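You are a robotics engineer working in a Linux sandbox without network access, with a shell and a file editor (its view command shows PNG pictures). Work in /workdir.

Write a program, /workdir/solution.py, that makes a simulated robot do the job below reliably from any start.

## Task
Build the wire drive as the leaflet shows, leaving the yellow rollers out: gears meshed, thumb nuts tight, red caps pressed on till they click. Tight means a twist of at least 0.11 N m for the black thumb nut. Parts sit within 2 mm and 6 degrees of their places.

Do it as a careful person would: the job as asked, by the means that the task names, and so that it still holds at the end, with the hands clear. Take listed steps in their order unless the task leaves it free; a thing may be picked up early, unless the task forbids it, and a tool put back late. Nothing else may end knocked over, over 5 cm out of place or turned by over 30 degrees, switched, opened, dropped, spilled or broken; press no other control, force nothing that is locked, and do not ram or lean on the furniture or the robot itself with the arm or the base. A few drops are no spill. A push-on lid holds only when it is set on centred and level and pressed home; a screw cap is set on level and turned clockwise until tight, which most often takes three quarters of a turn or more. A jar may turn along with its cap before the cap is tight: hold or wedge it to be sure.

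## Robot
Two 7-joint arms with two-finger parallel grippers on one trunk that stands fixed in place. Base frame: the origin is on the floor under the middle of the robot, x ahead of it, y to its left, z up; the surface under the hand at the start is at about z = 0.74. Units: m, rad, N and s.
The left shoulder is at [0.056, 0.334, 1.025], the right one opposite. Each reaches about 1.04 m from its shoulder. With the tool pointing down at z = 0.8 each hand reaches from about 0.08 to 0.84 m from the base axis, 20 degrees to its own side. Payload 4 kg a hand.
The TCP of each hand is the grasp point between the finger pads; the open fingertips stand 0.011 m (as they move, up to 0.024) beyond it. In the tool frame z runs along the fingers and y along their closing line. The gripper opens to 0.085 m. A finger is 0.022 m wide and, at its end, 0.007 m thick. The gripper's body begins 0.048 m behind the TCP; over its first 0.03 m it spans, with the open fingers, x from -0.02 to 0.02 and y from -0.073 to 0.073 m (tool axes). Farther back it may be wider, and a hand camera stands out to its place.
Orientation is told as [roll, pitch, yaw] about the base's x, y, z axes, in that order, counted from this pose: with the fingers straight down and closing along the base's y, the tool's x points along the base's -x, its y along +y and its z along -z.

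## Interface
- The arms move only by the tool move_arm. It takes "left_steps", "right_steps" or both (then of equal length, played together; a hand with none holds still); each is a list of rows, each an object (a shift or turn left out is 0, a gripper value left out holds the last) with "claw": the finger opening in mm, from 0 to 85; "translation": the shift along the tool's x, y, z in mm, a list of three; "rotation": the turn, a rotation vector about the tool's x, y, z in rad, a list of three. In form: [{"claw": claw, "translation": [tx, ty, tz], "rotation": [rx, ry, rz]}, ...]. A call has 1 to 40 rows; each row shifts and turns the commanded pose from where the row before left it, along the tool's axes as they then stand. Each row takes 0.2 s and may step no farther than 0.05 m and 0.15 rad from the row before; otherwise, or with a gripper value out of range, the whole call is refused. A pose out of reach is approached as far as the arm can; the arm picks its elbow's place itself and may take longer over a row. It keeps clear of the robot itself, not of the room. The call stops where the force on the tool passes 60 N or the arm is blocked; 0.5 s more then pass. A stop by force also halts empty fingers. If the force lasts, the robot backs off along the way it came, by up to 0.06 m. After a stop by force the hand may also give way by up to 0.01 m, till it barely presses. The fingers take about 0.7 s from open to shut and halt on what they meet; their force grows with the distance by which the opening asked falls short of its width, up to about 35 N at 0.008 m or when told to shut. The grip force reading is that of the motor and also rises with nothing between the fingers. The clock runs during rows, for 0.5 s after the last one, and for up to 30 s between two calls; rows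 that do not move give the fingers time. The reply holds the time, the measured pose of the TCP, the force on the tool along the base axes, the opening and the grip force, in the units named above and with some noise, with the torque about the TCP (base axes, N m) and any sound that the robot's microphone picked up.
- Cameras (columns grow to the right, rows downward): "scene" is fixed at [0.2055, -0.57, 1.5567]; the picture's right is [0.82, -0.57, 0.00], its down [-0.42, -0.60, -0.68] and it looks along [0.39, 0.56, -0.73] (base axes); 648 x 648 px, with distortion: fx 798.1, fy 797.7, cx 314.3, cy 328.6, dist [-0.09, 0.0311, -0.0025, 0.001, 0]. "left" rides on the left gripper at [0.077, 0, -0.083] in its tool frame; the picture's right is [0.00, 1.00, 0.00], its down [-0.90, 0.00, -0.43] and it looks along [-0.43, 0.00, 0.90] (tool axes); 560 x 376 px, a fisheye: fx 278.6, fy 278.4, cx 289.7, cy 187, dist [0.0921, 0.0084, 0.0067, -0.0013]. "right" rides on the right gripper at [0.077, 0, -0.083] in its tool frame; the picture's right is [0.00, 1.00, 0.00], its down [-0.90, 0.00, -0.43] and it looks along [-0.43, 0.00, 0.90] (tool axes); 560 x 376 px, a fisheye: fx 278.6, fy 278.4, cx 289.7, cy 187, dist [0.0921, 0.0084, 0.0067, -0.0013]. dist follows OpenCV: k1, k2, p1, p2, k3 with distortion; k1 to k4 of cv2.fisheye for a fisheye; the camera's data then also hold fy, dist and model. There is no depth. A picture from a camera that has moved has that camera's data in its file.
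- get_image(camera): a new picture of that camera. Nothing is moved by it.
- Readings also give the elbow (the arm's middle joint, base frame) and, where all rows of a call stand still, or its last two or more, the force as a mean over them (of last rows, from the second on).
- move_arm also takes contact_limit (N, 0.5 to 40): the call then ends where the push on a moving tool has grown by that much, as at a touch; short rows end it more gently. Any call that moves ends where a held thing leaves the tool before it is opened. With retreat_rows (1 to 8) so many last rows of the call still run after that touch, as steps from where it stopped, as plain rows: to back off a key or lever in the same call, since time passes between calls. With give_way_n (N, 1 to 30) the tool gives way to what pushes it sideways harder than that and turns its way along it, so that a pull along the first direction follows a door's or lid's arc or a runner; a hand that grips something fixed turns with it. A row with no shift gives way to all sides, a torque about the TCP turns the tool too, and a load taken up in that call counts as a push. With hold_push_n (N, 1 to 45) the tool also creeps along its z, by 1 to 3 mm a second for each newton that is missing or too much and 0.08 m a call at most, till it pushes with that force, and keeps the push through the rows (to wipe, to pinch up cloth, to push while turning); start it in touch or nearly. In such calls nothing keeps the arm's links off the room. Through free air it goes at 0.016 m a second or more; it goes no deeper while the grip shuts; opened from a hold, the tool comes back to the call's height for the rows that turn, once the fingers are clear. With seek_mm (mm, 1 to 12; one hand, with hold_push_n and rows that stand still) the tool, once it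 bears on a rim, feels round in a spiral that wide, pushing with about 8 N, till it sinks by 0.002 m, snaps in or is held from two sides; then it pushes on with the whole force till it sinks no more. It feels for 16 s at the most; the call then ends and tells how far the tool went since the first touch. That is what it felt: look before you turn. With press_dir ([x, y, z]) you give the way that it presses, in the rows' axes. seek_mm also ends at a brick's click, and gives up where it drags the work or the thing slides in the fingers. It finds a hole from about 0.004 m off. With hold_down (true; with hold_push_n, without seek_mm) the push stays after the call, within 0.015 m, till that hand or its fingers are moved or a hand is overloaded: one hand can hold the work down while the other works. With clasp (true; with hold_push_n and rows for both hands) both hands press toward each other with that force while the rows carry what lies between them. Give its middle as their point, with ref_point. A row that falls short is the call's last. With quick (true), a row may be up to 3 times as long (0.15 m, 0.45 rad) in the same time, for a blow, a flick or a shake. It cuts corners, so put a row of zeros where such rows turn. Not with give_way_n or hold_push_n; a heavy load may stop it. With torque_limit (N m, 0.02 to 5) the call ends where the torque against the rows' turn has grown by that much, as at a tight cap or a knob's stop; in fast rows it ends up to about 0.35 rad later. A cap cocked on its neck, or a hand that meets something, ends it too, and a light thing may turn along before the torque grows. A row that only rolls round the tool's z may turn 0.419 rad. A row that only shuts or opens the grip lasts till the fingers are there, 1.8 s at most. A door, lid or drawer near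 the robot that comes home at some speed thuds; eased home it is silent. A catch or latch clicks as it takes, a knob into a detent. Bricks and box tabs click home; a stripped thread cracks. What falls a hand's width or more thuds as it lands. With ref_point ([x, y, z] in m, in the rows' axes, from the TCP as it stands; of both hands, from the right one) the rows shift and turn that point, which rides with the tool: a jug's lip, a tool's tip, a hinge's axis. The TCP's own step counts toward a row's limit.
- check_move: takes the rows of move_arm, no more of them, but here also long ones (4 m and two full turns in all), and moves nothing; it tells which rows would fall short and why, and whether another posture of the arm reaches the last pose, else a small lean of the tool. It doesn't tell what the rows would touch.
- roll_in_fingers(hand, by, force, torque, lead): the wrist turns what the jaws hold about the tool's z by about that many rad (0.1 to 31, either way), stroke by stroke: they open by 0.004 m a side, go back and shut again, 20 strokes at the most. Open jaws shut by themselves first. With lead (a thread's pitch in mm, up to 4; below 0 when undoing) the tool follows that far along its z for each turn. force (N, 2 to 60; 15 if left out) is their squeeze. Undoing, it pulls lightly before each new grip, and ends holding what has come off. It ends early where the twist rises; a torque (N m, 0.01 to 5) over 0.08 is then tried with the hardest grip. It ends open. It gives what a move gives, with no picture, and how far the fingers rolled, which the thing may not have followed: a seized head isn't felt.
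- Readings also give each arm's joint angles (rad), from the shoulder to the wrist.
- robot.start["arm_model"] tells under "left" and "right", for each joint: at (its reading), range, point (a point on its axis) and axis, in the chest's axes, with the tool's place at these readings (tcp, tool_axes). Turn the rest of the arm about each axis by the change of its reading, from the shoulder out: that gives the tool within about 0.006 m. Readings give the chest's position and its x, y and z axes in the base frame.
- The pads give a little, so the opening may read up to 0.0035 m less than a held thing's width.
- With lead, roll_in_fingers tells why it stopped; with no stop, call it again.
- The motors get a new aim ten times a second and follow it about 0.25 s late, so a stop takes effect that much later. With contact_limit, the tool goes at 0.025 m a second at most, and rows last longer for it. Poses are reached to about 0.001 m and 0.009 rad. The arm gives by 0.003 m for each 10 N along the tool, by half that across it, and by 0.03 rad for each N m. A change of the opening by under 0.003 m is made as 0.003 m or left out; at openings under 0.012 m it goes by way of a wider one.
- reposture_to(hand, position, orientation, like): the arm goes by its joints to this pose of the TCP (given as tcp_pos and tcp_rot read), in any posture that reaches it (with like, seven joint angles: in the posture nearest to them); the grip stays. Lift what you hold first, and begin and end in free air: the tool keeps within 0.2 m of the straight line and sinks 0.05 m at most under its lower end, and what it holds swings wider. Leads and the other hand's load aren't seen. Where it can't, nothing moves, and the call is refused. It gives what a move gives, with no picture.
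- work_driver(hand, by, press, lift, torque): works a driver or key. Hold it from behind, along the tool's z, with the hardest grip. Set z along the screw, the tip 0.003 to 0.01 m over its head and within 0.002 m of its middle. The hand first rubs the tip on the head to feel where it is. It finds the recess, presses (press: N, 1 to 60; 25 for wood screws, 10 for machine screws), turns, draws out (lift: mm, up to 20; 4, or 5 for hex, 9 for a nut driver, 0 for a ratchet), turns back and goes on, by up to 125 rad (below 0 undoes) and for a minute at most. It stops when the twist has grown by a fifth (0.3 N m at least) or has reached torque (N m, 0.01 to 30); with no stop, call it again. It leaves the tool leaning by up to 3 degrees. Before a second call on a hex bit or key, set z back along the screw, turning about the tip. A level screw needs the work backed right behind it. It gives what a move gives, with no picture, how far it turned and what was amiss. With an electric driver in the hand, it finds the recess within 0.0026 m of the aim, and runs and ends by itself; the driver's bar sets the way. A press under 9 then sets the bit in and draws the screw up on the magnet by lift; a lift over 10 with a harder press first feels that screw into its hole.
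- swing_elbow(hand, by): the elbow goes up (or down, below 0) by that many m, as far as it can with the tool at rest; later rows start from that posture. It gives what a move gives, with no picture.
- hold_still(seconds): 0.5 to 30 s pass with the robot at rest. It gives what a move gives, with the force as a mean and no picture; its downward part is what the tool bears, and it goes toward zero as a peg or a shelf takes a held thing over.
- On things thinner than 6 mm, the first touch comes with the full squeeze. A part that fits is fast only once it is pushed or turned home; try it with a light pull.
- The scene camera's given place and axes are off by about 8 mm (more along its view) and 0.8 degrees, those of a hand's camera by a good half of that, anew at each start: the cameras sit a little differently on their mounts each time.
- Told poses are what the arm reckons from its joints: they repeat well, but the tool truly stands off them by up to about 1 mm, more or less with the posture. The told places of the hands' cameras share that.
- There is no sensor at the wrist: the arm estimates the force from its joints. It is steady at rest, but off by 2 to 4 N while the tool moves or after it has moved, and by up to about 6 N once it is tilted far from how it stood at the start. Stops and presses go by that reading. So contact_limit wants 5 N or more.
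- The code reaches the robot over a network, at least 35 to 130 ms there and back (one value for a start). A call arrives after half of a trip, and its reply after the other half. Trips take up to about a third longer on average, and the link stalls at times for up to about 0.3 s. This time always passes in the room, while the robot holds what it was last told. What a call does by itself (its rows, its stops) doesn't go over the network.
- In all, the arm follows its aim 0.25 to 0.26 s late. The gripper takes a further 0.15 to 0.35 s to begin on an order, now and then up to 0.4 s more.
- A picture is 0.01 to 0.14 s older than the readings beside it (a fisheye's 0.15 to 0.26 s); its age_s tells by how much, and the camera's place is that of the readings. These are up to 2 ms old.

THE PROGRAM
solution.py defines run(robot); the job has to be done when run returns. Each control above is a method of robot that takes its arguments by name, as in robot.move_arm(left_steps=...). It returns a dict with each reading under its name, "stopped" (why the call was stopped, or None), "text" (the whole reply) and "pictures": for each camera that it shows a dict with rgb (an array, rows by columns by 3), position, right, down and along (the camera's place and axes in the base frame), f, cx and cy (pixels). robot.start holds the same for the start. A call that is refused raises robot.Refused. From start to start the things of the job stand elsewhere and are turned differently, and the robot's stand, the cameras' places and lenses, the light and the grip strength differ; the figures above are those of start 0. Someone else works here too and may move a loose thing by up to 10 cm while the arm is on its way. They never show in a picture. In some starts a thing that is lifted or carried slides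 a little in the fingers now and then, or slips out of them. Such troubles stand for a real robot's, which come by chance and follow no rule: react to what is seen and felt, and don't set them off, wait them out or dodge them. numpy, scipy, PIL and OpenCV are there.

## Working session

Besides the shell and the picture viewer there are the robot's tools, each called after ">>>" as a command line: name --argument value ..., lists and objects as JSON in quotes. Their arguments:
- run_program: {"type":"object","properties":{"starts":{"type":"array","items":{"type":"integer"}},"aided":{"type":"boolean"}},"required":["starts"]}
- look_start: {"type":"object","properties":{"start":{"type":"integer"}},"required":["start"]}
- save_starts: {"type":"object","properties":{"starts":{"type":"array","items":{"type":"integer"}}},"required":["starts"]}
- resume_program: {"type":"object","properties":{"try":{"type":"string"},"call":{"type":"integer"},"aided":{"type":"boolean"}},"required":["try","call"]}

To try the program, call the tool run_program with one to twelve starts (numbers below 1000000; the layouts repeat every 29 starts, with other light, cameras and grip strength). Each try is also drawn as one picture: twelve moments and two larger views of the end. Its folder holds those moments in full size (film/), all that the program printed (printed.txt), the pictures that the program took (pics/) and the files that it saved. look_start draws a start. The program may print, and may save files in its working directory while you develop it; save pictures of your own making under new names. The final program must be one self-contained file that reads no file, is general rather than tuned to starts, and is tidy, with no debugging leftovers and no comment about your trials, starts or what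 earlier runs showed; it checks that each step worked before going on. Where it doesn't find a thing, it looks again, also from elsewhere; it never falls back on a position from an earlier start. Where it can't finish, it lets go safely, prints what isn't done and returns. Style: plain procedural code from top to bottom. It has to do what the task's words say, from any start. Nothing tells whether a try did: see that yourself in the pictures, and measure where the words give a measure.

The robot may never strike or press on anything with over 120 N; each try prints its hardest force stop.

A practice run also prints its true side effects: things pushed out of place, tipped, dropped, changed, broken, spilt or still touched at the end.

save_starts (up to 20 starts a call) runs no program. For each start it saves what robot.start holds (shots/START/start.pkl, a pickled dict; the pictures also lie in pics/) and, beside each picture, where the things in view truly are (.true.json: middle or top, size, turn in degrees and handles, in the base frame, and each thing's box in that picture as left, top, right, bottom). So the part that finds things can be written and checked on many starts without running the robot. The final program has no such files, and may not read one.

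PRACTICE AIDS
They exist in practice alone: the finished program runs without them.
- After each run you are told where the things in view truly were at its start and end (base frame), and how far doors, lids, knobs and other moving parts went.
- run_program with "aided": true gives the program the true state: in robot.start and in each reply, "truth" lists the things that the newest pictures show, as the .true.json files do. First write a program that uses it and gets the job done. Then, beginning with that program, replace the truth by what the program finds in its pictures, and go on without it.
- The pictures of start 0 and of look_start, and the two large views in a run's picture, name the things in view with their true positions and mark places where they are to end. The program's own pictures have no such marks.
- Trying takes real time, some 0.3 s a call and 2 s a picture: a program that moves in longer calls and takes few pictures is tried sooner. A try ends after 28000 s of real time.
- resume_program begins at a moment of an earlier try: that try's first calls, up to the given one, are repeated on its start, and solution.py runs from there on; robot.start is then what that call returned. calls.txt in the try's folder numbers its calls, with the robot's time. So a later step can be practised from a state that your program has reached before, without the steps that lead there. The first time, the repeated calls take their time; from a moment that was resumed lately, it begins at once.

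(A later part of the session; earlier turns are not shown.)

```bash
cd /workdir && ls && wc -l src/*.py && cat build.py && cat src/00_head.py src/05_shapes.py src/10_motion.py
```

```text
ba0.py
ba1.pkl
ba1.py
ba1_good.pkl
ba1f.pkl
ba1f.py
ba1t.pkl
ba1t.py
base.py
build.py
cal.pkl
cam.py
data.py
dl.sh
drops.py
edge.py
exp
exp_base.py
exp_tmp.py
lib.py
mkexp.py
mont.py
o1.txt
o2.txt
pics
runs
shots
show.py
side.py
solution.py
src
src_v20
start0
stats.py
sub.py
t_cal.py
t_col.py
t_det.py
t_dim.py
t_hand.py
t_loc.py
t_pin.py
t_plan.py
t_ref.py
t_stat.py
t_x.py
truthlib.py
v
   29 src/00_head.py
  129 src/05_shapes.py
  128 src/10_motion.py
  220 src/20_vision.py
  170 src/30_parts.py
   92 src/35_strays.py
  163 src/40_survey.py
  198 src/50_plan.py
  161 src/60_handle.py
  106 src/65_recover.py
  208 src/70_build.py
   61 src/x_data.py
   37 src/x_dev.py
 1702 total
import sys,glob
dev=len(sys.argv)>1 and sys.argv[1]=='dev'
parts=sorted(glob.glob('/workdir/src/[0-9]*.py'))+(['/workdir/src/x_dev.py']+sys.argv[2:] if dev else [])
s='\n\n'.join(open(p).read() for p in parts)
if not dev: s=''.join(l for l in s.splitlines(True) if not l.rstrip().endswith('#DBG'))
compile(s,'solution.py','exec');open('/workdir/solution.py','w').write(s);print(len(s.splitlines()),'lines')
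from functools import cache
from itertools import product
from types import SimpleNamespace

import cv2
import numpy as np
from scipy.ndimage import uniform_filter1d
from scipy.sparse import csr_matrix
from scipy.spatial.transform import Rotation

MM = 0.001
HANDS = ("left", "right")
SIDE = {"left": 1.0, "right": -1.0}
DOWN = np.diag([-1.0, 1.0, -1.0])
UP = np.array([0.0, 0.0, 1.0])
CAMERA_IN_TOOL = np.array([0.077, 0.0, -0.083])
CAMERA_AXES = np.array([[0.0, -0.90255, -0.43059], [1.0, 0.0, 0.0], [0.0, -0.43059, 0.90255]])
MARGIN = 200
WRIST_TO_TCP = 0.3095
REACH = 0.715
TABLE_GUESS = 0.74
PLATE_HEIGHT = 0.046
TRAVEL_HEIGHT = 0.145
SURVEY_HEIGHT = 0.235
STILL = {"translation": [0.0, 0.0, 0.0]}


class Trouble(Exception):
    """A step that could not be done."""
# ---------------------------------------------------------------- shapes
# A shape is a list of convex pieces, each given by its corner points, from the bottom up.

def turn_z(angle):
    c, s = np.cos(angle), np.sin(angle)
    return np.array([[c, -s, 0.0], [s, c, 0.0], [0.0, 0.0, 1.0]])


def turn_y(angle):
    c, s = np.cos(angle), np.sin(angle)
    return np.array([[c, 0.0, s], [0.0, 1.0, 0.0], [-s, 0.0, c]])


def turn_by(vector):
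    return cv2.Rodrigues(np.array(vector, float))[0]


def wrap(angle, period=2 * np.pi):
    return (angle + period / 2) % period - period / 2


def unit(vectors):
    return vectors / (np.linalg.norm(vectors, axis=-1, keepdims=True) + 1e-12)


def drum(*rims, at=(0.0, 0.0)):
    """A round piece from its rims, each a radius and a height in mm."""
    angles = np.linspace(0, 2 * np.pi, 48, endpoint=False)
    return MM * np.array([[at[0] + radius * np.cos(a), at[1] + radius * np.sin(a), z]
                          for radius, z in rims for a in angles])


def block(xs, ys, zs):
    """A box from its limits in mm."""
    return MM * np.array([[x, y, z] for x in xs for y in ys for z in zs], float)


def rounded(xs, ys, zs, radius):
    """A box with rounded edges."""
    inner = block(*[(low + radius, high - radius) for low, high in (xs, ys, zs)])
    ball = drum(*[(radius * np.cos(a), radius * np.sin(a)) for a in np.linspace(-1.5, 1.5, 13)])[::4]
    return (inner[:, None] + ball).reshape(-1, 3)


def fingertip(opening):
    """How far the fingertips stand beyond the TCP; the linkage carries them out as they shut."""
    return np.sqrt(0.0575 ** 2 - (opening / 2 - 0.0056) ** 2) - 0.033


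def fingers(opening):
    """Pads, knuckles and links, in the tool's frame."""
    y, z = opening / 2 / MM, fingertip(opening) / MM
    sections = [(11, [(y, z), (y + 7.5, z), (y + 14, z - 26), (y + 14, z - 38), (y, z - 38)]),
                (14, [(y + 2, z - 36), (y + 30, z - 44), (y + 33, z - 54), (66, -92), (30, -88)]),
                (20, [(y + 1, z - 38), (y + 14, z - 38), (y + 16, z - 48), (22, -84), (6, -80)])]
    return [MM * np.array([[x, side * across, along] for x in (-half, half) for across, along in corners])
            for half, corners in sections for side in (-1, 1)]


def placed(pieces, position, axes):
    return [piece @ axes.T + position for piece in pieces]


def turn_of(axes):
    return np.arctan2(axes[1, 0], axes[0, 0])


def tilt_of(part):
    return np.arccos(np.clip(part.axes[2, 2], -1, 1))


def changed(thing, **changes):
    return SimpleNamespace(**{**vars(thing), **changes})


PALM = np.vstack([block((-20, 20), (-42, 42), (-60,)), block((-38, 38), (-42, 42), (-82, -125))])
WRIST = [block((35, 97), (-25, 25), (-78, -200)), block((-70, 45), (-45, 45), (-122, -300))]

# The fixture, measured from the middle of the plate's top. The pinion is on the near side, at -x.
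PLATE = rounded((-59.6, 49.8), (-69.8, 69.8), (-9.5, 0), 3.8)
PINION = MM * np.array([-34.0, 0.0, 4.0])
UNDER_PLATE = [block((-67, 67), (-65, 65), (-46, -41)), block((-52, 52), (-45, 45), (-46, -9)),
               block((45, 91), (-17, 17), (-40, -6))]
ON_PLATE = ([drum((18, 0), (18, 8.1), at=(-34, 0)), drum((5, 8), (5, 12.5), at=(-34, 0)),
             block((-5, 5), (-9, 9), (0, 8)), block((-2, 2), (-7, 7), (8, 17.5))]
            + [block((-6, 6), (55 * side, 67 * side), (0, 21)) for side in (1, -1)]
            + [block((-3, 3), (49 * side, 55 * side), (11, 17)) for side in (1, -1)]
            + [block((-5, 5), (67 * side, 77 * side), (9, 19)) for side in (1, -1)]
            + [drum((4.8, 0), (4.8, 20), (3, 29), at=(x, y)) for x in (-18, 18) for y in (-30, 30)])


def kind(colour, width, height, grip, body, top=(), foot=(), bore=0, period=0):
    """Sizes in mm. The grip is the height of the fingertips over the foot; the origin is the part's middle.

    Top and foot are the outlines that show on these two faces, and the period is the turn after which it looks alike."""
    def centred(pieces):
        return [piece - UP * MM * height / 2 for piece in pieces]

    return SimpleNamespace(colour=colour, width=MM * width, height=MM * height, grip=MM * grip, period=period,
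                           body=centred(body), top=centred(top), foot=centred(foot),
                           bore=centred(drum((bore, z)) for z in (0, height) if bore))


def roller(colour):
    return kind(colour, 35.6, 12, 3.5, [drum((17.1, 0), (17.8, 0.7), (17.8, 11.3), (17.1, 12))], bore=9.6,
                top=[drum((17.1, 12)), drum((10.3, 12))], foot=[drum((17.1, 0)), drum((10.3, 0))])


KINDS = {
    "gear": kind("grey", 18.7, 20, 10.5, [drum((18, 0), (18, 8)), drum((9.35, 8), (9.35, 19.1), (8.45, 20))],
                 top=[drum((8.45, 20)), drum((5, 20))], foot=[drum((5, 0))], period=np.pi / 9),
    "blue roller": roller("blue"),
    "black roller": roller("grey"),
    "yellow roller": roller("brass"),
    "guide": kind("brass", 12, 28, 16, [block((-9.8, 9.8), (-5.85, 5.85), (0, 28))],
                  top=[block((-9.8, 9.8), (-5.85, 5.85), (28,))], period=np.pi,
                  foot=[block((-9.8, 9.8), (-5.85, 5.85), (0,)), drum((2.3, 0), at=(-5, 0)), drum((2.3, 0), at=(5, 0))]),
    "thumb nut": kind("grey", 24, 26, 17, [drum((11.75, 0), (11.75, 24.5), (10.6, 26))],
                      foot=[drum((11.75, 0)), drum((3.7, 0))]),
    "cap": kind("red", 23, 12, 3.5, [drum((11.6, 0), (11.6, 10.5), (10.1, 12))],
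                foot=[drum((11.6, 0)), drum((3.2, 0))]),
}

# The leaflet's steps: the part, its place, the height of its foot when it is home and when it is just set on (mm).
STEPS = [(name, x, y, home, set_on)
         for name, x, ys, home, set_on in [("gear", -18, (30, -30), 0, 0), ("gear", 18, (30, -30), 0, 0),
                                           ("blue roller", -18, (30, -30), 8, 8), ("black roller", 18, (30, -30), 8, 8),
                                           ("guide", 0, (0,), 8, 8), ("thumb nut", -18, (30, -30), 20.8, 26.5),
                                           ("cap", 18, (30, -30), 20.8, 21.8)] for y in ys]
# ---------------------------------------------------------------- moving the arms
# A pose is [x, y, z, yaw, lean] of the TCP. The yaw is not wrapped, so that it also tells
# how far the wrist is wound up. The lean turns the tool about the closing line of its fingers.

def tool_axes(pose):
    return turn_z(pose[3]) @ turn_y(pose[4]) @ DOWN


def raised(pose, by):
    return pose + np.array([0.0, 0.0, by, 0.0, 0.0])


def at_height(pose, z):
    return raised(pose, z - pose[2])


def shoulder(hand):
    return np.array([0.06, 0.33 * SIDE[hand], 1.025])


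def azimuth(hand, point):
    return np.arctan2(point[1] - shoulder(hand)[1], point[0] - shoulder(hand)[0])


def yaw_at(hand, point, winding):
    """The yaw at which the wrist is wound by this much away from the end of its last joint."""
    return azimuth(hand, point) + SIDE[hand] * winding


def stretch(hand, pose):
    return np.linalg.norm(pose[:3] - tool_axes(pose)[:, 2] * WRIST_TO_TCP - shoulder(hand))


def within_reach(hand, pose):
    """The pose, drawn in toward the shoulder as far as is needed."""
    pose = np.array(pose, float)
    while stretch(hand, pose) > REACH:
        away = pose[:2] - shoulder(hand)[:2]
        pose[:2] -= 0.002 * away / np.linalg.norm(away)
    return pose


def measured(bot, hand):
    axes = Rotation.from_euler("xyz", bot.read[hand + "_tcp_rot"]).as_matrix() @ DOWN
    return np.array(bot.read[hand + "_tcp_pos"], float), axes


def follow_reading(bot, hand, share):
    """Draws the program's copy of the commanded pose toward the measured one."""
    arm = bot.arm[hand]
    position, axes = measured(bot, hand)
    arm.position = arm.position + share * (position - arm.position)
    arm.axes = arm.axes @ Rotation.from_rotvec(share * Rotation.from_matrix(arm.axes.T @ axes).as_rotvec()).as_matrix()
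    if share == 1:
        _, lean, yaw = bot.read[hand + "_tcp_rot"]
        arm.pose = np.array([*position, arm.pose[3] + wrap(yaw - arm.pose[3]), lean])


def play(bot, hand, rows, **options):
    """Has the arm go through these rows, and listens for a cap's click."""
    bot.read = bot.robot.move_arm(**{hand + "_steps": rows}, **options)
    bot.fast |= "snap" in str(bot.read.get("heard"))


def move(bot, hand, *goals, pace=0.04, claw=None, rest=0, **options):
    """Goes through the poses in straight lines. True if the last one was reached."""
    arm = bot.arm[hand]
    rows = []
    for goal in goals:
        goal, start = np.array(goal, float), arm.pose
        askew = Rotation.from_matrix(tool_axes(start).T @ arm.axes).as_rotvec()
        steps = max(np.linalg.norm((goal - start)[:3]) / pace,
                    (np.linalg.norm((goal - start)[3:]) + np.linalg.norm(askew)) / 0.135)
        for share in np.linspace(0, 1, int(np.ceil(max(steps, 1) - 1e-6)) + 1)[1:]:
            pose = start + share * (goal - start)
            axes = tool_axes(pose) @ turn_by((1 - share) * askew)
            rows.append({"translation": (1000 * (pose[:3] - arm.position) @ arm.axes).tolist(),
                         "rotation": Rotation.from_matrix(arm.axes.T @ axes).as_rotvec().tolist()})
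            arm.position, arm.axes = pose[:3], axes
        arm.pose = goal
    rows += [STILL] * rest
    if claw is not None:
        rows[0]["claw"] = 1000 * claw
    for first in range(0, len(rows), 40):
        play(bot, hand, rows[first:first + 40], **options)
        if bot.read["stopped"]:
            break
    position, axes = measured(bot, hand)
    arrived = not bot.read["stopped"] and np.linalg.norm(position - arm.position) < 0.004 and abs(axes - arm.axes).max() < 0.05
    follow_reading(bot, hand, 0.4 if arrived else 1)
    return arrived


def set_claw(bot, hand, opening):
    play(bot, hand, [{"claw": 1000 * max(opening, 0.0)}])
    return bot.read[hand + "_grip_width"]


def rise(bot, hand, height=TRAVEL_HEIGHT, **options):
    """Takes the hand straight up to this height over the table, unless it is higher already."""
    pose = bot.arm[hand].pose
    return pose[2] > bot.table + height - 0.002 or move(bot, hand, at_height(pose, bot.table + height), pace=0.02, **options)


def park(bot, hand):
    """Takes the arm to its resting place, elbow up and a little out, and the wrist unwound."""
    arm = bot.arm[hand]
    rise(bot, hand)
    if arm.pose[2] < bot.table + SURVEY_HEIGHT:
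        move(bot, hand, within_reach(hand, at_height(arm.pose, bot.table + SURVEY_HEIGHT)))
    arm.pose = np.array([0.34, 0.39 * SIDE[hand], 1.02, SIDE[hand], 0.0])
    bot.read = bot.robot.reposture_to(hand=hand, position=arm.pose[:3].tolist(), orientation=[0.0, 0.0, SIDE[hand]],
                                      like=[-0.55, 0.15, -0.5, 1.95, 0.1, 1.1, 2.2])
    follow_reading(bot, hand, 1)
    bot.busy = None


def travel(bot, hand, pose, height=TRAVEL_HEIGHT, **options):
    """Goes to the pose, or to this height over it, with the other arm out of the way."""
    if bot.busy not in (None, hand):
        park(bot, bot.busy)
    bot.busy = hand
    if not rise(bot, hand, height):
        return False
    start, goal = bot.arm[hand].pose, within_reach(hand, at_height(pose, max(pose[2], bot.table + height)))
    swings_wide = abs(goal[3] - start[3]) > 1.2 and max(abs(start[4]), abs(goal[4])) > 0.3
    upright = [within_reach(hand, end * [1, 1, 1, 1, 0]) for end in (start, goal) if swings_wide]
    return move(bot, hand, *upright, goal, **options)
```

```bash
cd /workdir && cat src/20_vision.py src/30_parts.py
```

```text
# ---------------------------------------------------------------- cameras

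def make_view(picture, tcp, opening, mount):
    """A picture with what is known of it. Its map 'solid' is 0 on the green mat and 1 on all else."""
    rgb = picture["rgb"].astype(np.float32)
    level = np.log(cv2.GaussianBlur(rgb, (0, 0), 0.7) + 6)
    green, yellow = level[..., 1] - level[..., 0], level[..., 1] - level[..., 2]
    on_mat = green > np.percentile(green, 60)
    red, yellow = np.median(green[on_mat]) - green, yellow - np.median(yellow[on_mat])
    strange = np.max([red - 0.5 * np.clip(yellow, 0, 0.22), -0.45 * yellow, 0.3 * yellow, (rgb[..., 1] - 230) / 80], 0)
    solid = np.clip(2 * strange / np.maximum(cv2.dilate(strange, np.ones((5, 5), np.uint8)), 0.24) - 0.5, 0, 1)
    told = np.array([picture["right"], picture["down"], picture["along"]], float).T
    view = SimpleNamespace(rgb=rgb, red=red, yellow=yellow, solid=solid, tcp=np.array(tcp, float), opening=opening,
                           told=Rotation.from_matrix(told).as_matrix(), dist=picture["dist"],
                           focal=np.array([picture["f"], picture["fy"]]), centre=np.array([picture["cx"], picture["cy"]]))
    view.eye, view.axes = camera(view, mount)
    return view


def camera(view, mount):
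    """The camera's place and axes. The mount is its offset from the TCP and its turn, in the told axes."""
    return view.tcp + view.told @ mount[:3], view.told @ turn_by(mount[3:])


def bend(view, angle):
    return np.polyval([*view.dist[::-1], 1.0], angle * angle)


def pixels(view, rays):
    across = np.linalg.norm(rays[..., :2], axis=-1, keepdims=True) + 1e-12
    angle = np.arctan2(across, rays[..., 2:])
    return view.centre + view.focal * rays[..., :2] / across * angle * bend(view, np.minimum(angle, 1.5))


def project(view, points):
    return pixels(view, (points - view.eye) @ view.axes)


def on_level(view, pixel, z):
    """The point at this height that is seen at the pixel."""
    flat = (pixel - view.centre) / view.focal
    angle = radius = np.linalg.norm(flat) + 1e-12
    for _ in range(12):
        angle = radius / bend(view, angle)
    ray = view.axes @ [*(flat / radius * np.sin(angle)), np.cos(angle)]
    return view.eye + ray * (z - view.eye[2]) / min(ray[2], -1e-3)


def sample(image, at, outside=0.0):
    at = np.atleast_3d(at.T).T.astype(np.float32)
    return cv2.remap(image, at[..., 0], at[..., 1], cv2.INTER_LINEAR, borderValue=outside)


def contour(piece, eye, step):
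    """Points along the outline of a convex piece as it is seen from the eye, and the way along it."""
    along = unit(piece.mean(0) - eye)
    across = unit(np.cross(along, [0.6, 0.8, 0.0]))
    seen = (piece - eye) @ np.array([across, np.cross(along, across), along]).T
    corners = piece[cv2.convexHull((seen[:, :2] / seen[:, 2:]).astype(np.float32), returnPoints=False).ravel()]
    corners = np.vstack([corners, corners[:1]])
    run = np.r_[0, np.cumsum(np.linalg.norm(np.diff(corners, axis=0), axis=1))]
    points = np.stack([np.interp(np.arange(0, run[-1], step), run, column) for column in corners.T], 1)
    return points, unit(np.roll(points, -1, 0) - np.roll(points, 1, 0))


def cover(view, pieces, margin=0):
    """The pixels that these pieces hide."""
    mask = np.zeros(view.solid.shape, np.uint8)
    for piece in pieces:
        cv2.fillPoly(mask, [np.round(project(view, contour(piece, view.eye, 0.003)[0])).astype(np.int32)], 1)
    return cv2.dilate(mask, cv2.getStructuringElement(cv2.MORPH_ELLIPSE, (2 * margin + 1,) * 2))


def own_hand(view):
    return placed(fingers(view.opening) + [PALM], view.tcp, view.told @ CAMERA_AXES.T)


def masked(view, pieces=(), margin=2):
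    """The view, with what the hand and these pieces hide marked as hidden."""
    return changed(view, hidden=cover(view, own_hand(view) + list(pieces), margin))


# ---------------------------------------------------------------- fitting models to edges

def edge_pixels(view, rays, ways):
    """Where a model's edge points fall in the picture, and the normals of the edges there."""
    at = pixels(view, rays)
    return at, unit(pixels(view, rays + 1e-4 * ways) - at)[..., ::-1] * [1, -1]


def edge_maps(view):
    """For eight directions, how much more the picture changes along each than across it."""
    level = np.log(cv2.GaussianBlur(view.rgb, (0, 0), 0.8) + 12)
    down, right = np.gradient(level, axis=(0, 1))
    along = np.array([np.linalg.norm(right * np.cos(a) + down * np.sin(a), axis=2) for a in np.arange(8) * np.pi / 8])
    across = np.roll(along, 4, 0)
    maps = (along - across) / (along + across + 0.12) * (view.hidden == 0)
    return np.pad(np.float32(maps), ((0, 0), (MARGIN, MARGIN), (MARGIN, MARGIN)))


def direction_of(normal):
    return np.round(np.arctan2(normal[..., 1], normal[..., 0]) * 8 / np.pi).astype(int) % 8


def edge_scores(view, maps, points, ways, reach):
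    """How well a model's edges agree with the picture's, for each shift of them by up to reach pixels."""
    at, normal = edge_pixels(view, (points - view.eye) @ view.axes, ways @ view.axes)
    size = 2 * reach + 1
    corners = np.clip(np.round(at).astype(int) + MARGIN - reach, 0, np.array(maps.shape[:0:-1]) - size)
    return sum(maps[k, row:row + size, column:column + size]
               for k, (column, row) in zip(direction_of(normal), corners)) / len(at)


def find_edges(view, rays, ways, reach):
    """For each model point, the strongest edge within reach across it: pixel, normal and whether it counts."""
    at, normal = edge_pixels(view, rays, ways)
    offsets = np.arange(-reach - 1.5, reach + 1.51, 0.25)
    line = at[:, None] + normal[:, None] * offsets[:, None]
    if reach > 3:
        profile = 100 * cv2.blur(sample(view.solid, line), (7, 1))
        strength = np.maximum(profile[:, :-4] - profile[:, 4:], 0)
    else:
        profile = sample(view.rgb, line)
        strength = np.linalg.norm(profile[:, 4:] - profile[:, :-4], axis=2)
    offsets = offsets[2:-2]
    crests = strength[:, 4:-4] * (strength[:, 4:-4] >= np.maximum(strength[:, 3:-5], strength[:, 5:-3]))
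    peak = np.argmax(crests * np.exp(-0.5 * (offsets[4:-4] / (reach + 0.5)) ** 2), 1)[:, None] + np.arange(9)
    strength = np.take_along_axis(strength, peak, 1)
    weight = np.maximum(strength - 0.5 * strength.max(1, keepdims=True), 0) + 1e-9
    offset = (weight * offsets[peak]).sum(1) / weight.sum(1)
    in_sight = sample(view.hidden, line[:, [0, -1]], 1).max(1) == 0
    return at + normal * offset[:, None], normal, in_sight, in_sight & (crests.max(1) > 6)


def fit_edges(views, edges_of, camera_of, guess, spread, reaches):
    """Varies the guess till a model's edges lie on those in the views.

    camera_of(values, k) gives the k-th camera in the model's frame, edges_of(eye) the edges seen from there.
    Returns the values, and for each view how many edge points are in sight and what share of them fit."""
    spread = np.array(spread, float)
    change = np.zeros(len(spread))
    for reach in reaches:
        matches = []
        for k, view in enumerate(views):
            eye, axes = camera_of(guess + change * spread, k)
            points, ways = edges_of(eye)
            matches.append((points, *find_edges(view, (points - eye) @ axes, ways @ axes, reach)))

        def misfits(trial):
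            for k, (points, target, normal, _, _) in enumerate(matches):
                eye, axes = camera_of(guess + trial * spread, k)
                yield ((pixels(views[k], (points - eye) @ axes) - target) * normal).sum(1)

        misfit = np.concatenate(list(misfits(change)))
        slopes = np.stack([np.concatenate(list(misfits(change + 0.01 * step))) - misfit
                           for step in np.eye(len(change))], 1) / 0.01
        counts = np.concatenate([match[4] for match in matches])
        step = np.zeros(len(change))
        for scale in (reach, reach / 2, reach / 4, reach / 4, reach / 4):
            weighted = slopes.T * (counts / (1 + ((misfit + slopes @ step) / scale) ** 2) / max(1.0, reach / 3) ** 2)
            step = -np.linalg.solve(weighted @ slopes + np.eye(len(change)), weighted @ misfit + change)
        change = change + step
    support = [(match[3].sum(), (match[4] & (abs(misfit) < 0.8)).sum() / max(match[3].sum(), 1))
               for match, misfit in zip(matches, misfits(change))]
    return guess + change * spread, np.array(support)


def tooth_phase(view, centre, radius, count):
    """The direction of a tooth, from the ripple of the picture round a brass wheel."""
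    angles = np.linspace(0, 2 * np.pi, 360, endpoint=False)
    at = project(view, centre + radius * np.stack([np.cos(angles), np.sin(angles), 0 * angles], 1))
    values, in_sight = sample(view.rgb, at)[0, :, 0], sample(view.hidden, at, 1)[0] == 0
    ripple = (values - uniform_filter1d(values, 360 // count, mode="wrap")) * np.exp(1j * count * angles)
    return np.angle((ripple * in_sight).sum()) / count


# ---------------------------------------------------------------- the plate

def spot_plate(view):
    """The likeliest place of a slab with a brass wheel on it: score and [x, y, z, yaw]."""
    cell, half = 0.003, 30
    z = TABLE_GUESS + PLATE_HEIGHT
    grid = np.stack(np.broadcast_arrays(np.arange(0.1, 1.0, cell)[:, None], np.arange(-0.6, 0.6, cell), z), -1)
    at = project(view, grid)
    known = 1 - sample(masked(view, margin=15).hidden, at, 1).astype(np.float32)
    brass = np.clip(sample(view.yellow, at) / 0.3, 0, 1) * sample(view.solid, at) * known
    grey = (2 * sample(view.solid, at) - 1) * known - brass
    near = cell * np.stack([*np.mgrid[-half:half + 1, -half:half + 1], np.zeros((2 * half + 1,) * 2)], -1)
    best = (0.0, None)
    for yaw in np.radians(np.arange(-180, 180, 6)):
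        local = near @ turn_z(yaw)
        beyond = np.maximum(local - PLATE.max(0), PLATE.min(0) - local)[..., :2].max(-1)
        wheel = np.linalg.norm((local - PINION)[..., :2], axis=-1) < 0.015
        slab, round_it = (beyond < 0) & ~wheel, (beyond > 0) & (beyond < 0.012)
        score = (np.maximum(cv2.matchTemplate(grey, np.float32(slab / slab.sum() - round_it / round_it.sum()), cv2.TM_CCORR), 0)
                 * cv2.matchTemplate(brass, np.float32(wheel / wheel.sum()), cv2.TM_CCORR))
        i, j = np.unravel_index(score.argmax(), score.shape)
        if score[i, j] > best[0]:
            best = (score[i, j], np.array([*grid[i + half, j + half], yaw]))
    return best


def plate_edges(eye):
    return contour(PLATE, eye, 0.003)


def calibrate(views, plate, mount, reaches):
    """Finds the plate and the camera's true mount together, from views of the plate from all round."""
    def camera_of(values, k):
        eye, axes = camera(views[k], values[4:10])
        play = values[10 + 6 * k:16 + 6 * k]
        frame = turn_z(values[3])
        return (eye + play[:3] - values[:3]) @ frame, frame.T @ axes @ turn_by(play[3:])

    spread = [0.02, 0.02, 0.01, 0.1] + [0.008] * 3 + [0.012] * 3 + ([0.0003] * 3 + [0.001] * 3) * len(views)
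    values, support = fit_edges([masked(view, margin=14) for view in views], plate_edges, camera_of,
                                np.r_[plate, mount, np.zeros(6 * len(views))], spread, reaches)
    for view in views:
        view.eye, view.axes = camera(view, values[4:10])
    return values[:4], values[4:10], np.median(support[:, 1])
# ---------------------------------------------------------------- finding the parts

def colour_of(view, window, inside):
    red, yellow = view.red[window][inside], view.yellow[window][inside]
    if np.percentile(yellow, 80) > 0.3:
        return "brass"
    if np.percentile(red, 70) > 0.6:
        return "red"
    return "blue" if np.percentile(yellow, 20) < -0.42 and np.percentile(red, 30) < 0.08 else "grey"


def hub_contrast(view, position):
    """How much brighter a gear's hub at about this place would be than its bore."""
    tops = position + MM * np.stack([*np.mgrid[-3:3.1:0.5, -3:3.1:0.5].reshape(2, -1), np.full(169, 10)], 1)
    ring, bore = [np.log(sample(view.rgb, project(view, tops[:, None] + drum((radius, 0))[::2])).mean(2) + 10)
                  for radius in (6.8, 3)]
    return (np.percentile(ring, 20, axis=1) - np.median(bore, axis=1)).max()


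def stances(name):
    """The ways in which a part may rest on the table."""
    return [turn_z(yaw) for yaw in np.arange(0, np.pi, 0.26 if name == "guide" else 4)]


def stencil(view, name, position, axes, corner, size):
    """The pixels that a part would fill, in a square of this size."""
    def filled(piece):
        mask = np.zeros((size, size), np.uint8)
        outline = cv2.convexHull(np.int32(16 * (project(view, piece @ axes.T + position) - corner)))
        return cv2.fillConvexPoly(mask, outline, 1, shift=4) > 0

    inside = np.any([filled(piece) for piece in KINDS[name].body], 0)
    return inside & ~np.all([filled(rim) for rim in KINDS[name].bore], 0) if KINDS[name].bore else inside


def match_stencil(view, name, axes, pixel, table):
    """Slides a part's outline about near the pixel. Returns the part at the best place, with its score."""
    z = table - min((piece @ axes[2]).min() for piece in KINDS[name].body)
    position = on_level(view, pixel, z)
    scale = view.focal[0] / np.linalg.norm(position - view.eye)
    half, slide, band = int(0.03 * scale) + 4, int(0.009 * scale) + 2, int(0.003 * scale) + 1
    corner = np.round(pixel).astype(int) - half
    inside = stencil(view, name, position, axes, corner, 2 * half + 1)
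    outside = (cv2.dilate(np.uint8(inside), cv2.getStructuringElement(cv2.MORPH_ELLIPSE, (2 * band + 1,) * 2)) > 0) & ~inside
    patch = np.stack(np.meshgrid(*(corner[:, None] - slide + np.arange(2 * (half + slide) + 1))), -1)
    known = np.float32(sample(view.hidden, patch, 1) == 0)
    solid = sample(view.solid, patch) * known
    (solid_in, known_in), (solid_out, known_out) = [
        [cv2.matchTemplate(image, np.float32(mask / max(mask.sum(), 1)), cv2.TM_CCORR) for image in (solid, known)]
        for mask in (inside, outside)]
    score = solid_in / np.maximum(known_in, 0.85) - solid_out / np.maximum(known_out, 0.05)
    row, column = np.unravel_index(score.argmax(), score.shape)
    position = on_level(view, pixel + [column - slide, row - slide], z)
    bonus = 0.15 * min(hub_contrast(view, position), 1) - 0.12 if name == "gear" else 0
    return SimpleNamespace(name=name, position=position, axes=axes, score=score[row, column] + bonus,
                           clarity=MM * scale * min(known_in[row, column], known_out[row, column]) ** 3)


def blobs(view, table):
    """The pixel and the colour of each thing of about a part's size on the table."""
    mask = cv2.morphologyEx(np.uint8((view.solid > 0.5) & (view.hidden == 0)), cv2.MORPH_CLOSE, np.ones((3, 3), np.uint8))
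    for outline in cv2.findContours(mask, cv2.RETR_LIST, cv2.CHAIN_APPROX_SIMPLE)[0]:
        if cv2.contourArea(outline) < 2500:
            cv2.drawContours(mask, [outline], 0, 1, -1)
    depth = cv2.distanceTransform(mask, cv2.DIST_L2, 5)
    peaks = np.argwhere((depth >= cv2.dilate(depth, np.ones((9, 9), np.uint8))) & (depth > 3))
    tried = []
    for row, column in sorted(peaks, key=lambda peak: -depth[tuple(peak)]):
        pixel, radius = np.array([column, row], float), depth[row, column]
        ray = on_level(view, pixel, table) - view.eye
        distance = np.linalg.norm(ray)
        if (distance > 0.55 or -ray[2] < 0.45 * distance or not 0.0035 < radius * distance / view.focal[0] < 0.026
                or any(np.linalg.norm(pixel - other) < 1.2 * wide for other, wide in tried)):
            continue
        tried.append((pixel, radius))
        window = np.s_[max(row - int(radius), 0):row + int(radius) + 1, max(column - int(radius), 0):column + int(radius) + 1]
        yield pixel, colour_of(view, window, mask[window] > 0)


def detect(view, table):
    """The parts that stand on the table in this view."""
    found = [match_stencil(view, name, axes, pixel, table) for pixel, colour in blobs(view, table)
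             for name in KINDS if KINDS[name].colour == colour for axes in stances(name)]
    parts = []
    for part in sorted(found, key=lambda part: -part.score):
        if part.score > 0.5 and all(np.linalg.norm((part.position - other.position)[:2]) > 0.022 for other in parts):
            parts.append(part)
    return parts


def gear_teeth(z):
    """The edges of a gear's flanks on the face at this height. One tooth points along x."""
    rise = np.array([0.2, 0.5, 0.8])
    flank = 15.64 + 4.08 * rise + 0.5j * (2.74 - 1.83 * rise + 3.2 * rise * (1 - rise))
    slope = 4.08 + 0.5j * (3.2 * (1 - 2 * rise) - 1.83)
    turns = np.exp(2j * np.pi * np.arange(18) / 18)[:, None]
    at = (turns * np.r_[flank, flank.conj(), 19.85]).ravel()
    way = (turns * np.r_[-slope, slope.conj(), 1j]).ravel()
    return MM * np.stack([at.real, at.imag, 0 * at.real], 1) + z * UP, unit(np.stack([way.real, way.imag, 0 * way.real], 1))


def ribs(radius, heights):
    """Lines along the axis, evenly spaced round it."""
    angles, z = np.meshgrid(2 * np.pi * np.arange(18) / 18, heights)
    points = MM * np.stack([radius * np.cos(angles), radius * np.sin(angles), z], -1).reshape(-1, 3)
    return points, np.tile(UP, (len(points), 1))


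def part_edges(name, eye):
    """The edges of a part that show from the eye, both in the part's frame: points, and the way along each."""
    shape = KINDS[name]
    slant = eye[2] / np.linalg.norm(eye)
    pieces = shape.body + (shape.top if slant > 0.2 else shape.foot if slant < -0.2 else [])
    edges = [contour(piece, eye, 0.0012) for piece in pieces]
    if name == "gear":
        faces = [gear_teeth(-0.002), gear_teeth(-0.01)]
        if abs(slant) > 0.6:
            edges[0] = faces[int(slant < 0)]
        else:
            edges[:1] = [(points[::2], ways[::2]) for points, ways in faces] + [ribs(19.85, np.arange(-9, -2, 1.5))]
    if name == "thumb nut" and abs(slant) < 0.6:
        points, ways = ribs(11.75, np.arange(-10, 10, 4))
        in_front = points @ unit(eye * [1, 1, 0]) > 0.005
        edges.append((points[in_front], ways[in_front]))
    points, ways = [np.vstack(column) for column in zip(*edges)]
    if name == "gear":
        path = points[:, None] + unit(eye - points)[:, None] * np.arange(0.002, 0.035, 0.0015)[:, None]
        radius, z = np.linalg.norm(path[..., :2], axis=2), path[..., 2]
        in_sight = ~((abs(z + 0.006) < 0.0039) & (radius < 0.0185) | (abs(z - 0.004) < 0.0059) & (radius < 0.009)).any(1)
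        points, ways = points[in_sight], ways[in_sight]
    return points, ways


def refine(views, part, shifts, turns, reaches=(3, 2, 1.5, 1.5)):
    """Fits a part's edges to the views; it may shift and turn along these vectors. Adds the share that fits."""
    def pose_of(values):
        return part.position + values[:len(shifts)] @ shifts, turn_by(values[len(shifts):] @ turns) @ part.axes

    def camera_of(values, k):
        position, axes = pose_of(values)
        return (views[k].eye - position) @ axes, axes.T @ views[k].axes

    count = len(shifts) + len(turns)
    values, support = fit_edges(views, lambda eye: part_edges(part.name, eye), camera_of,
                                np.zeros(count), np.ones(count), reaches)
    position, axes = pose_of(values)
    return changed(part, position=position, axes=axes, fit=support.prod(1).sum() / max(support[:, 0].sum(), 1))


def edges_of(view, part):
    points, ways = part_edges(part.name, (view.eye - part.position) @ part.axes)
    return points @ part.axes.T + part.position, ways @ part.axes.T


def pin_down(view, part, table, within=0.014):
    """The exact place and turn of a part that stands on the table near where it is thought to be."""
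    part = changed(part, position=np.array([*part.position[:2], table + KINDS[part.name].height / 2]))
    maps, pixel = edge_maps(view), project(view, part.position)
    reach = int(within * view.focal[0] / np.linalg.norm(part.position - view.eye))
    period = KINDS[part.name].period
    guesses = []
    for twist in np.arange(0, period, min(period / 4, 0.13)) if period else [0.0]:
        guess = changed(part, axes=turn_z(twist))
        scores = edge_scores(view, maps, *edges_of(view, guess), reach)
        peaks = np.argwhere(scores >= cv2.dilate(scores, np.ones((5, 5), np.uint8)))
        guesses += [changed(guess, position=on_level(view, pixel + peak[::-1] - reach, part.position[2]),
                            score=scores[tuple(peak)]) for peak in peaks]
    guesses.sort(key=lambda guess: -guess.score)
    return max((refine([view], guess, 0.002 * np.eye(3)[:2], [0.1 * UP]) for guess in guesses[:4]),
               key=lambda fitted: fitted.fit + fitted.score)
```

```bash
cd /workdir && cat src/35_strays.py src/40_survey.py
```

```text
# ---------------------------------------------------------------- measuring a part that lies any way up

def all_ways(count):
    """Turns that point the z axis evenly in all directions."""
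    return np.array([turn_z(2.4 * k) @ turn_y(np.arccos(1 - (2 * k + 1) / count)) for k in range(count)])


def colour_share(views, name, spots):
    """How much of a part's colour shows round each spot, in the views that have it in sight."""
    seen, shares = 0.01, 0.0
    for view in views:
        brass, red, blue = view.yellow > 0.22, view.red > 0.6, (view.yellow < -0.42) & (view.red < 0.1)
        colours = {"brass": brass, "red": red & ~brass, "blue": blue, "grey": (view.solid > 0.5) & ~(brass | red | blue)}
        size = int(KINDS[name].width * view.focal[0] / np.linalg.norm(spots.mean(0) - view.eye))
        columns, rows = np.clip(np.int32(project(view, spots)), 0, np.array(view.hidden.shape[::-1]) - 1).T
        in_sight = view.hidden[rows, columns] == 0
        seen = seen + in_sight
        shares = shares + in_sight * cv2.blur(np.float32(colours[KINDS[name].colour]), (size, size))[rows, columns]
    return shares / seen


def sweep(views, name, spots):
    """Tries a part in every turn at each of these spots. Returns those whose edges agree best with the views."""
    period = KINDS[name].period
    twists = np.arange(0, period, min(period / 3, 0.3)) if period else [0.0]
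    turns = np.concatenate([all_ways(250) @ turn_z(twist) for twist in twists])
    sights = all_ways(500)[:, :, 2]
    models = np.array([[column[np.linspace(0, len(column) - 1, 100).astype(int)] for column in part_edges(name, 0.2 * sight)]
                       for sight in sights])
    maps = [np.array([cv2.dilate(layer, np.ones((3, 3), np.uint8))[::2, ::2] for layer in edge_maps(view)]) for view in views]
    maps = [layers - layers.mean(0) for layers in maps]
    tiles = np.unique(np.floor((spots - spots.min(0)) / 0.03), axis=0, return_inverse=True)[1].ravel()
    found = []
    for tile in range(tiles.max() + 1):
        near = spots[tiles == tile]
        middle, scores = near.mean(0), 0
        for view, layers in zip(views, maps):
            model = models[((view.eye - middle) @ turns @ sights.T).argmax(1)] @ (turns.transpose(0, 2, 1) @ view.axes)[:, None]
            at, normal = edge_pixels(view, model[:, 0] + (middle - view.eye) @ view.axes, model[:, 1])
            strides = np.array([1, layers.shape[2]])
            cells, which = np.unique(np.int32((at + MARGIN + 1) // 2) @ strides + direction_of(normal) * layers[0].size, return_inverse=True)
            shifts, whose = np.unique(np.int32((project(view, near) - project(view, middle) + 1) // 2) @ strides, return_inverse=True)
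            sums = csr_matrix((np.ones(which.size, np.float32), which.ravel(), 100 * np.arange(len(turns) + 1)))
            scores = scores + (sums @ layers.take(cells[:, None] + shifts, mode="clip"))[:, whose] / (100 * len(views))
        found += [SimpleNamespace(name=name, position=near[scores[k].argmax()], axes=turns[k], score=scores[k].max())
                  for k in np.argsort(-scores.max(1))[:12]]
    return sorted(found, key=lambda part: -part.score)


def hole_contrast(views, part, end):
    """How much darker than its surround the place of the foot's hole is on this end (1 or -1), or None if it isn't seen."""
    face = part.position + end * part.axes[:, 2] * KINDS[part.name].height / 2
    at = (5, 0) if part.name == "guide" else (0, 0)
    shifts = MM * np.stack([*np.mgrid[-2:2.1:0.5, -2:2.1:0.5].reshape(2, -1), np.zeros(81)], 1)
    contrasts, weights = [], []
    for view in views:
        slant = end * unit(view.eye - face) @ part.axes[:, 2]
        if slant > 0.3 and sample(view.hidden, project(view, face[None]), 1)[0, 0] == 0:
            hole, ring = [np.log(sample(view.rgb, project(view, (shifts[:, None] + drum((radius, 0), at=at)[::3]) @ part.axes.T + face)).max(2) + 10)
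                          for radius in ((1, 4) if part.name == "guide" else (1.5, 6))]
            contrasts.append((np.percentile(ring, 30, axis=1) - hole.mean(1)).max())
            weights.append(slant ** 2)
    return np.average(contrasts, weights=weights) if weights else None


def right_way_up(views, part):
    """Turns the part's model over if its foot, the end with the hole, is the other one. A roller has no foot."""
    if "roller" in part.name:
        wrong = part.axes[2, 2] < 0
    else:
        top, foot = [hole_contrast(views, part, end) for end in (1, -1)]
        dbg("holes", top, foot)  #DBG
        wrong = part.name != "gear" and (0.1 if top is None else top) > (0.1 if foot is None else foot)
    return changed(part, axes=part.axes @ DOWN) if wrong else part


def locate(views, name, spots):
    """The place and turn of a part whose middle is at one of these spots, or None if its colour isn't there."""
    spots = spots[colour_share(views, name, spots) > (0.25 if name == "blue roller" else 0.45)]
    guesses = []
    for guess in sweep(views, name, spots) if len(spots) else []:
        if len(guesses) < 25 and not any(np.linalg.norm(guess.position - other.position) < 0.004
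                                         and guess.axes[:, 2] @ other.axes[:, 2] > 0.95 for other in guesses):
            guesses.append(guess)
    maps, fitted = [edge_maps(view) for view in views], []
    for guess in guesses:
        part = refine(views, guess, 0.002 * np.eye(3), 0.15 * np.eye(3), (3, 3, 2, 2, 1.5))
        scores = [edge_scores(view, layers, *edges_of(view, part), 0) for view, layers in zip(views, maps)]
        fitted.append(changed(part, score=np.mean(scores), coarse=guess.score))
    fitted.sort(key=lambda part: -part.score)  #DBG
    locate.all = fitted  #DBG
    return right_way_up(views, max(fitted, key=lambda part: part.score)) if fitted else None
# ---------------------------------------------------------------- knowing what lies where

CELL = 0.004
GRID = np.stack(np.broadcast_arrays(np.arange(0.0, 1.1, CELL)[:, None], np.arange(-0.8, 0.8, CELL), 0.0), -1)


def look(bot, hand):
    picture = bot.robot.get_image(camera=hand)["pictures"][hand]
    return make_view(picture, bot.read[hand + "_tcp_pos"], bot.read[hand + "_grip_width"], bot.arm[hand].mount)


def view_pose(hand, target, winding, lean, distance):
    """The pose from which the camera has the target in plain sight, ahead of the fingers."""
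    pose = np.array([0.0, 0.0, 0.0, yaw_at(hand, target, winding), lean])
    pose[:3] = target - tool_axes(pose) @ (distance * np.array([-0.243, 0.0, 0.97]) + CAMERA_IN_TOOL)
    return within_reach(hand, pose)


def look_from(bot, hand, pose):
    if not travel(bot, hand, pose, claw=0.085, rest=2):
        park(bot, hand)
        travel(bot, hand, pose, claw=0.085, rest=2)
    return look(bot, hand)


def table_of(bot, hand):
    """Each arm has its own reckoning of where the plate and the table are."""
    return bot.arm[hand].plate[2] - PLATE_HEIGHT


def body(part):
    return placed(KINDS[part.name].body, part.position, part.axes)


def radius_of(part):
    return np.linalg.norm((np.vstack(body(part)) - part.position)[:, :2], axis=1).max()


def apart(one, other):
    return np.linalg.norm((one - other)[..., :2], axis=-1)


def on_mat(bot, part):
    return np.vstack(body(part))[:, 2].min() < bot.table + 0.004


def fixture(bot, hand):
    """The plate and all that belongs on it so far."""
    plate = bot.arm[hand].plate
    pieces = [PLATE] + UNDER_PLATE + ON_PLATE + [piece for part in bot.built for piece in body(part)]
    return placed(pieces, plate[:3], turn_z(plate[3]))


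def forget(bot, part):
    bot.parts = [other for other in bot.parts if other is not part]


def take_off_list(bot, part):
    """Notes that the mat is bare where this part stood."""
    bot.bare |= apart(GRID, part.position) < radius_of(part) + 0.012
    forget(bot, part)


def notice(bot, hand, view):
    """Brings the list of loose parts and the map of the bare mat up to date."""
    view = masked(view, fixture(bot, hand))
    bare = cv2.erode(np.uint8((view.solid < 0.3) & (view.hidden == 0)), np.ones((3, 3), np.uint8))
    bot.bare |= sample(bare, project(view, GRID + UP * table_of(bot, hand))) > 0
    for part in bot.parts:
        if sample(bare, project(view, part.position + drum((400 * KINDS[part.name].width, 0)))).mean() > 0.7:
            forget(bot, part)
    for seen in detect(view, table_of(bot, hand)):
        same = [part for part in bot.parts
                if apart(part.position, seen.position) < 0.75 * (radius_of(part) + radius_of(seen))]
        for part in same:
            forget(bot, part)
        part = max(same, key=lambda known: max(known.votes.values()), default=changed(seen, votes={}, failures=[]))
        weight = seen.clarity ** 2 * (seen.score - 0.4) * (5 if seen.name == "yellow roller" else 1)
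        part.votes[seen.name] = part.votes.get(seen.name, 0) + weight
        part.name = max(part.votes, key=part.votes.get)
        if seen.clarity >= min(part.clarity, 0.7):
            part.position, part.axes, part.clarity = seen.position, seen.axes, seen.clarity
        bot.parts.append(part)


def lookouts(bot, hand):
    """Poses high over this arm's half of the table, the likeliest first."""
    places = [(0.42, 0.2, 0.0), (0.62, 0.24, -0.25), (0.55, 0.05, 0.0), (0.36, 0.34, 0.0), (0.58, 0.34, -0.1),
              (0.36, 0.02, 0.0), (0.68, 0.1, -0.3)]
    return [np.array([x, y * SIDE[hand], bot.table + SURVEY_HEIGHT, yaw_at(hand, (x, y * SIDE[hand]), 0.3), lean])
            for x, y, lean in places]


def find_plate(bot, hand):
    """Looks over the table till the plate is found. Returns it, and the views that were taken."""
    views = []
    for count, pose in enumerate(lookouts(bot, hand)):
        views.append(look_from(bot, hand, pose))
        if count > 0:
            score, plate = max(map(spot_plate, views[-2:]), key=lambda found: found[0])
            if score > 0.2:
                views.append(look_from(bot, hand, view_pose(hand, plate[:3], 0.4, 0.0, 0.26)))
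                score, plate = spot_plate(views[-1])
                if score > 0.65:
                    return plate, views
    raise Trouble("the fixture plate was not found")


def survey(bot, hand):
    """Finds the plate, learns how this hand's camera is mounted, and notes the parts that lie about."""
    arm = bot.arm[hand]
    for _ in range(3):
        plate, views = find_plate(bot, hand)
        close = [look_from(bot, hand, view_pose(hand, plate[:3], *how))
                 for how in [(0.5, 0, 0.17), (0.5, -0.5, 0.17), (1.4, 0, 0.17), (1.9, -0.45, 0.17),
                             (2.5, 0, 0.17), (3.4, 0, 0.17), (3.4, 0.45, 0.2)]]
        plate, mount = max(spot_plate(close[0]), (0.5, plate), key=lambda found: found[0])[1], arm.mount
        for count, reaches in [(1, (12, 6, 3)), (3, (12, 6, 3)), (len(close), (10, 5, 2, 1.5, 1.5))]:
            plate, mount, support = calibrate(close[:count], plate, mount, reaches)
        dbg("cal", hand, plate * 1000, (mount - arm.mount) * 1000, support)  #DBG
        if support > 0.6:
            break
    else:
        raise Trouble("the fixture plate could not be measured")
    arm.plate, arm.mount, bot.table = plate, mount, plate[2] - PLATE_HEIGHT
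    for view in views + close:
        view.eye, view.axes = camera(view, mount)
        notice(bot, hand, view)
    centre = plate[:3] + turn_z(plate[3]) @ (PINION + 0.004 * UP)
    bot.pinion_tooth = tooth_phase(masked(close[0]), centre, 0.0165, 16) - plate[3]
    dbg("pinion", np.degrees(bot.pinion_tooth))  #DBG


def candidates(bot, name):
    """The loose parts of this kind that are still needed, the surest first."""
    needed = sum(step[0] == name for step in STEPS[len(bot.built):])
    parts = [part for part in bot.parts if part.name == name and len(part.failures) < 6]
    return sorted(parts, key=lambda part: -part.votes[name] / (1 + len(part.failures)))[:needed]


def look_everywhere(bot):
    """Yields views from all over the table, then from each side of the plate, with the hand that took each."""
    for round_plate in (False, True):
        for hand in sorted(HANDS, key=lambda hand: hand != bot.busy):
            poses = [view_pose(hand, bot.arm[hand].plate[:3] + [x, y * SIDE[hand], 0.0], winding, 0.0, 0.24)
                     for x, y, winding in [(-0.1, 0, 0.4), (0, 0.12, 2.0), (0.12, 0, 3.4), (0.15, 0.15, 3.2)]]
            for pose in poses if round_plate else lookouts(bot, hand):
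                yield hand, look_from(bot, hand, pose)


def search(bot, name):
    """Looks about till a part of this kind is seen standing on the table. False if there is none."""
    for hand, view in look_everywhere(bot):
        notice(bot, hand, view)
        if candidates(bot, name):
            return True
    return False


def look_down_at(bot, hand, point):
    """A wide view of the mat all round this point."""
    winding = np.clip(SIDE[hand] * (bot.arm[hand].pose[3] - azimuth(hand, bot.arm[hand].pose)), 0.3, 4.5)
    return look_from(bot, hand, view_pose(hand, np.array([*point[:2], bot.table]), winding, 0.0, 0.27))
```

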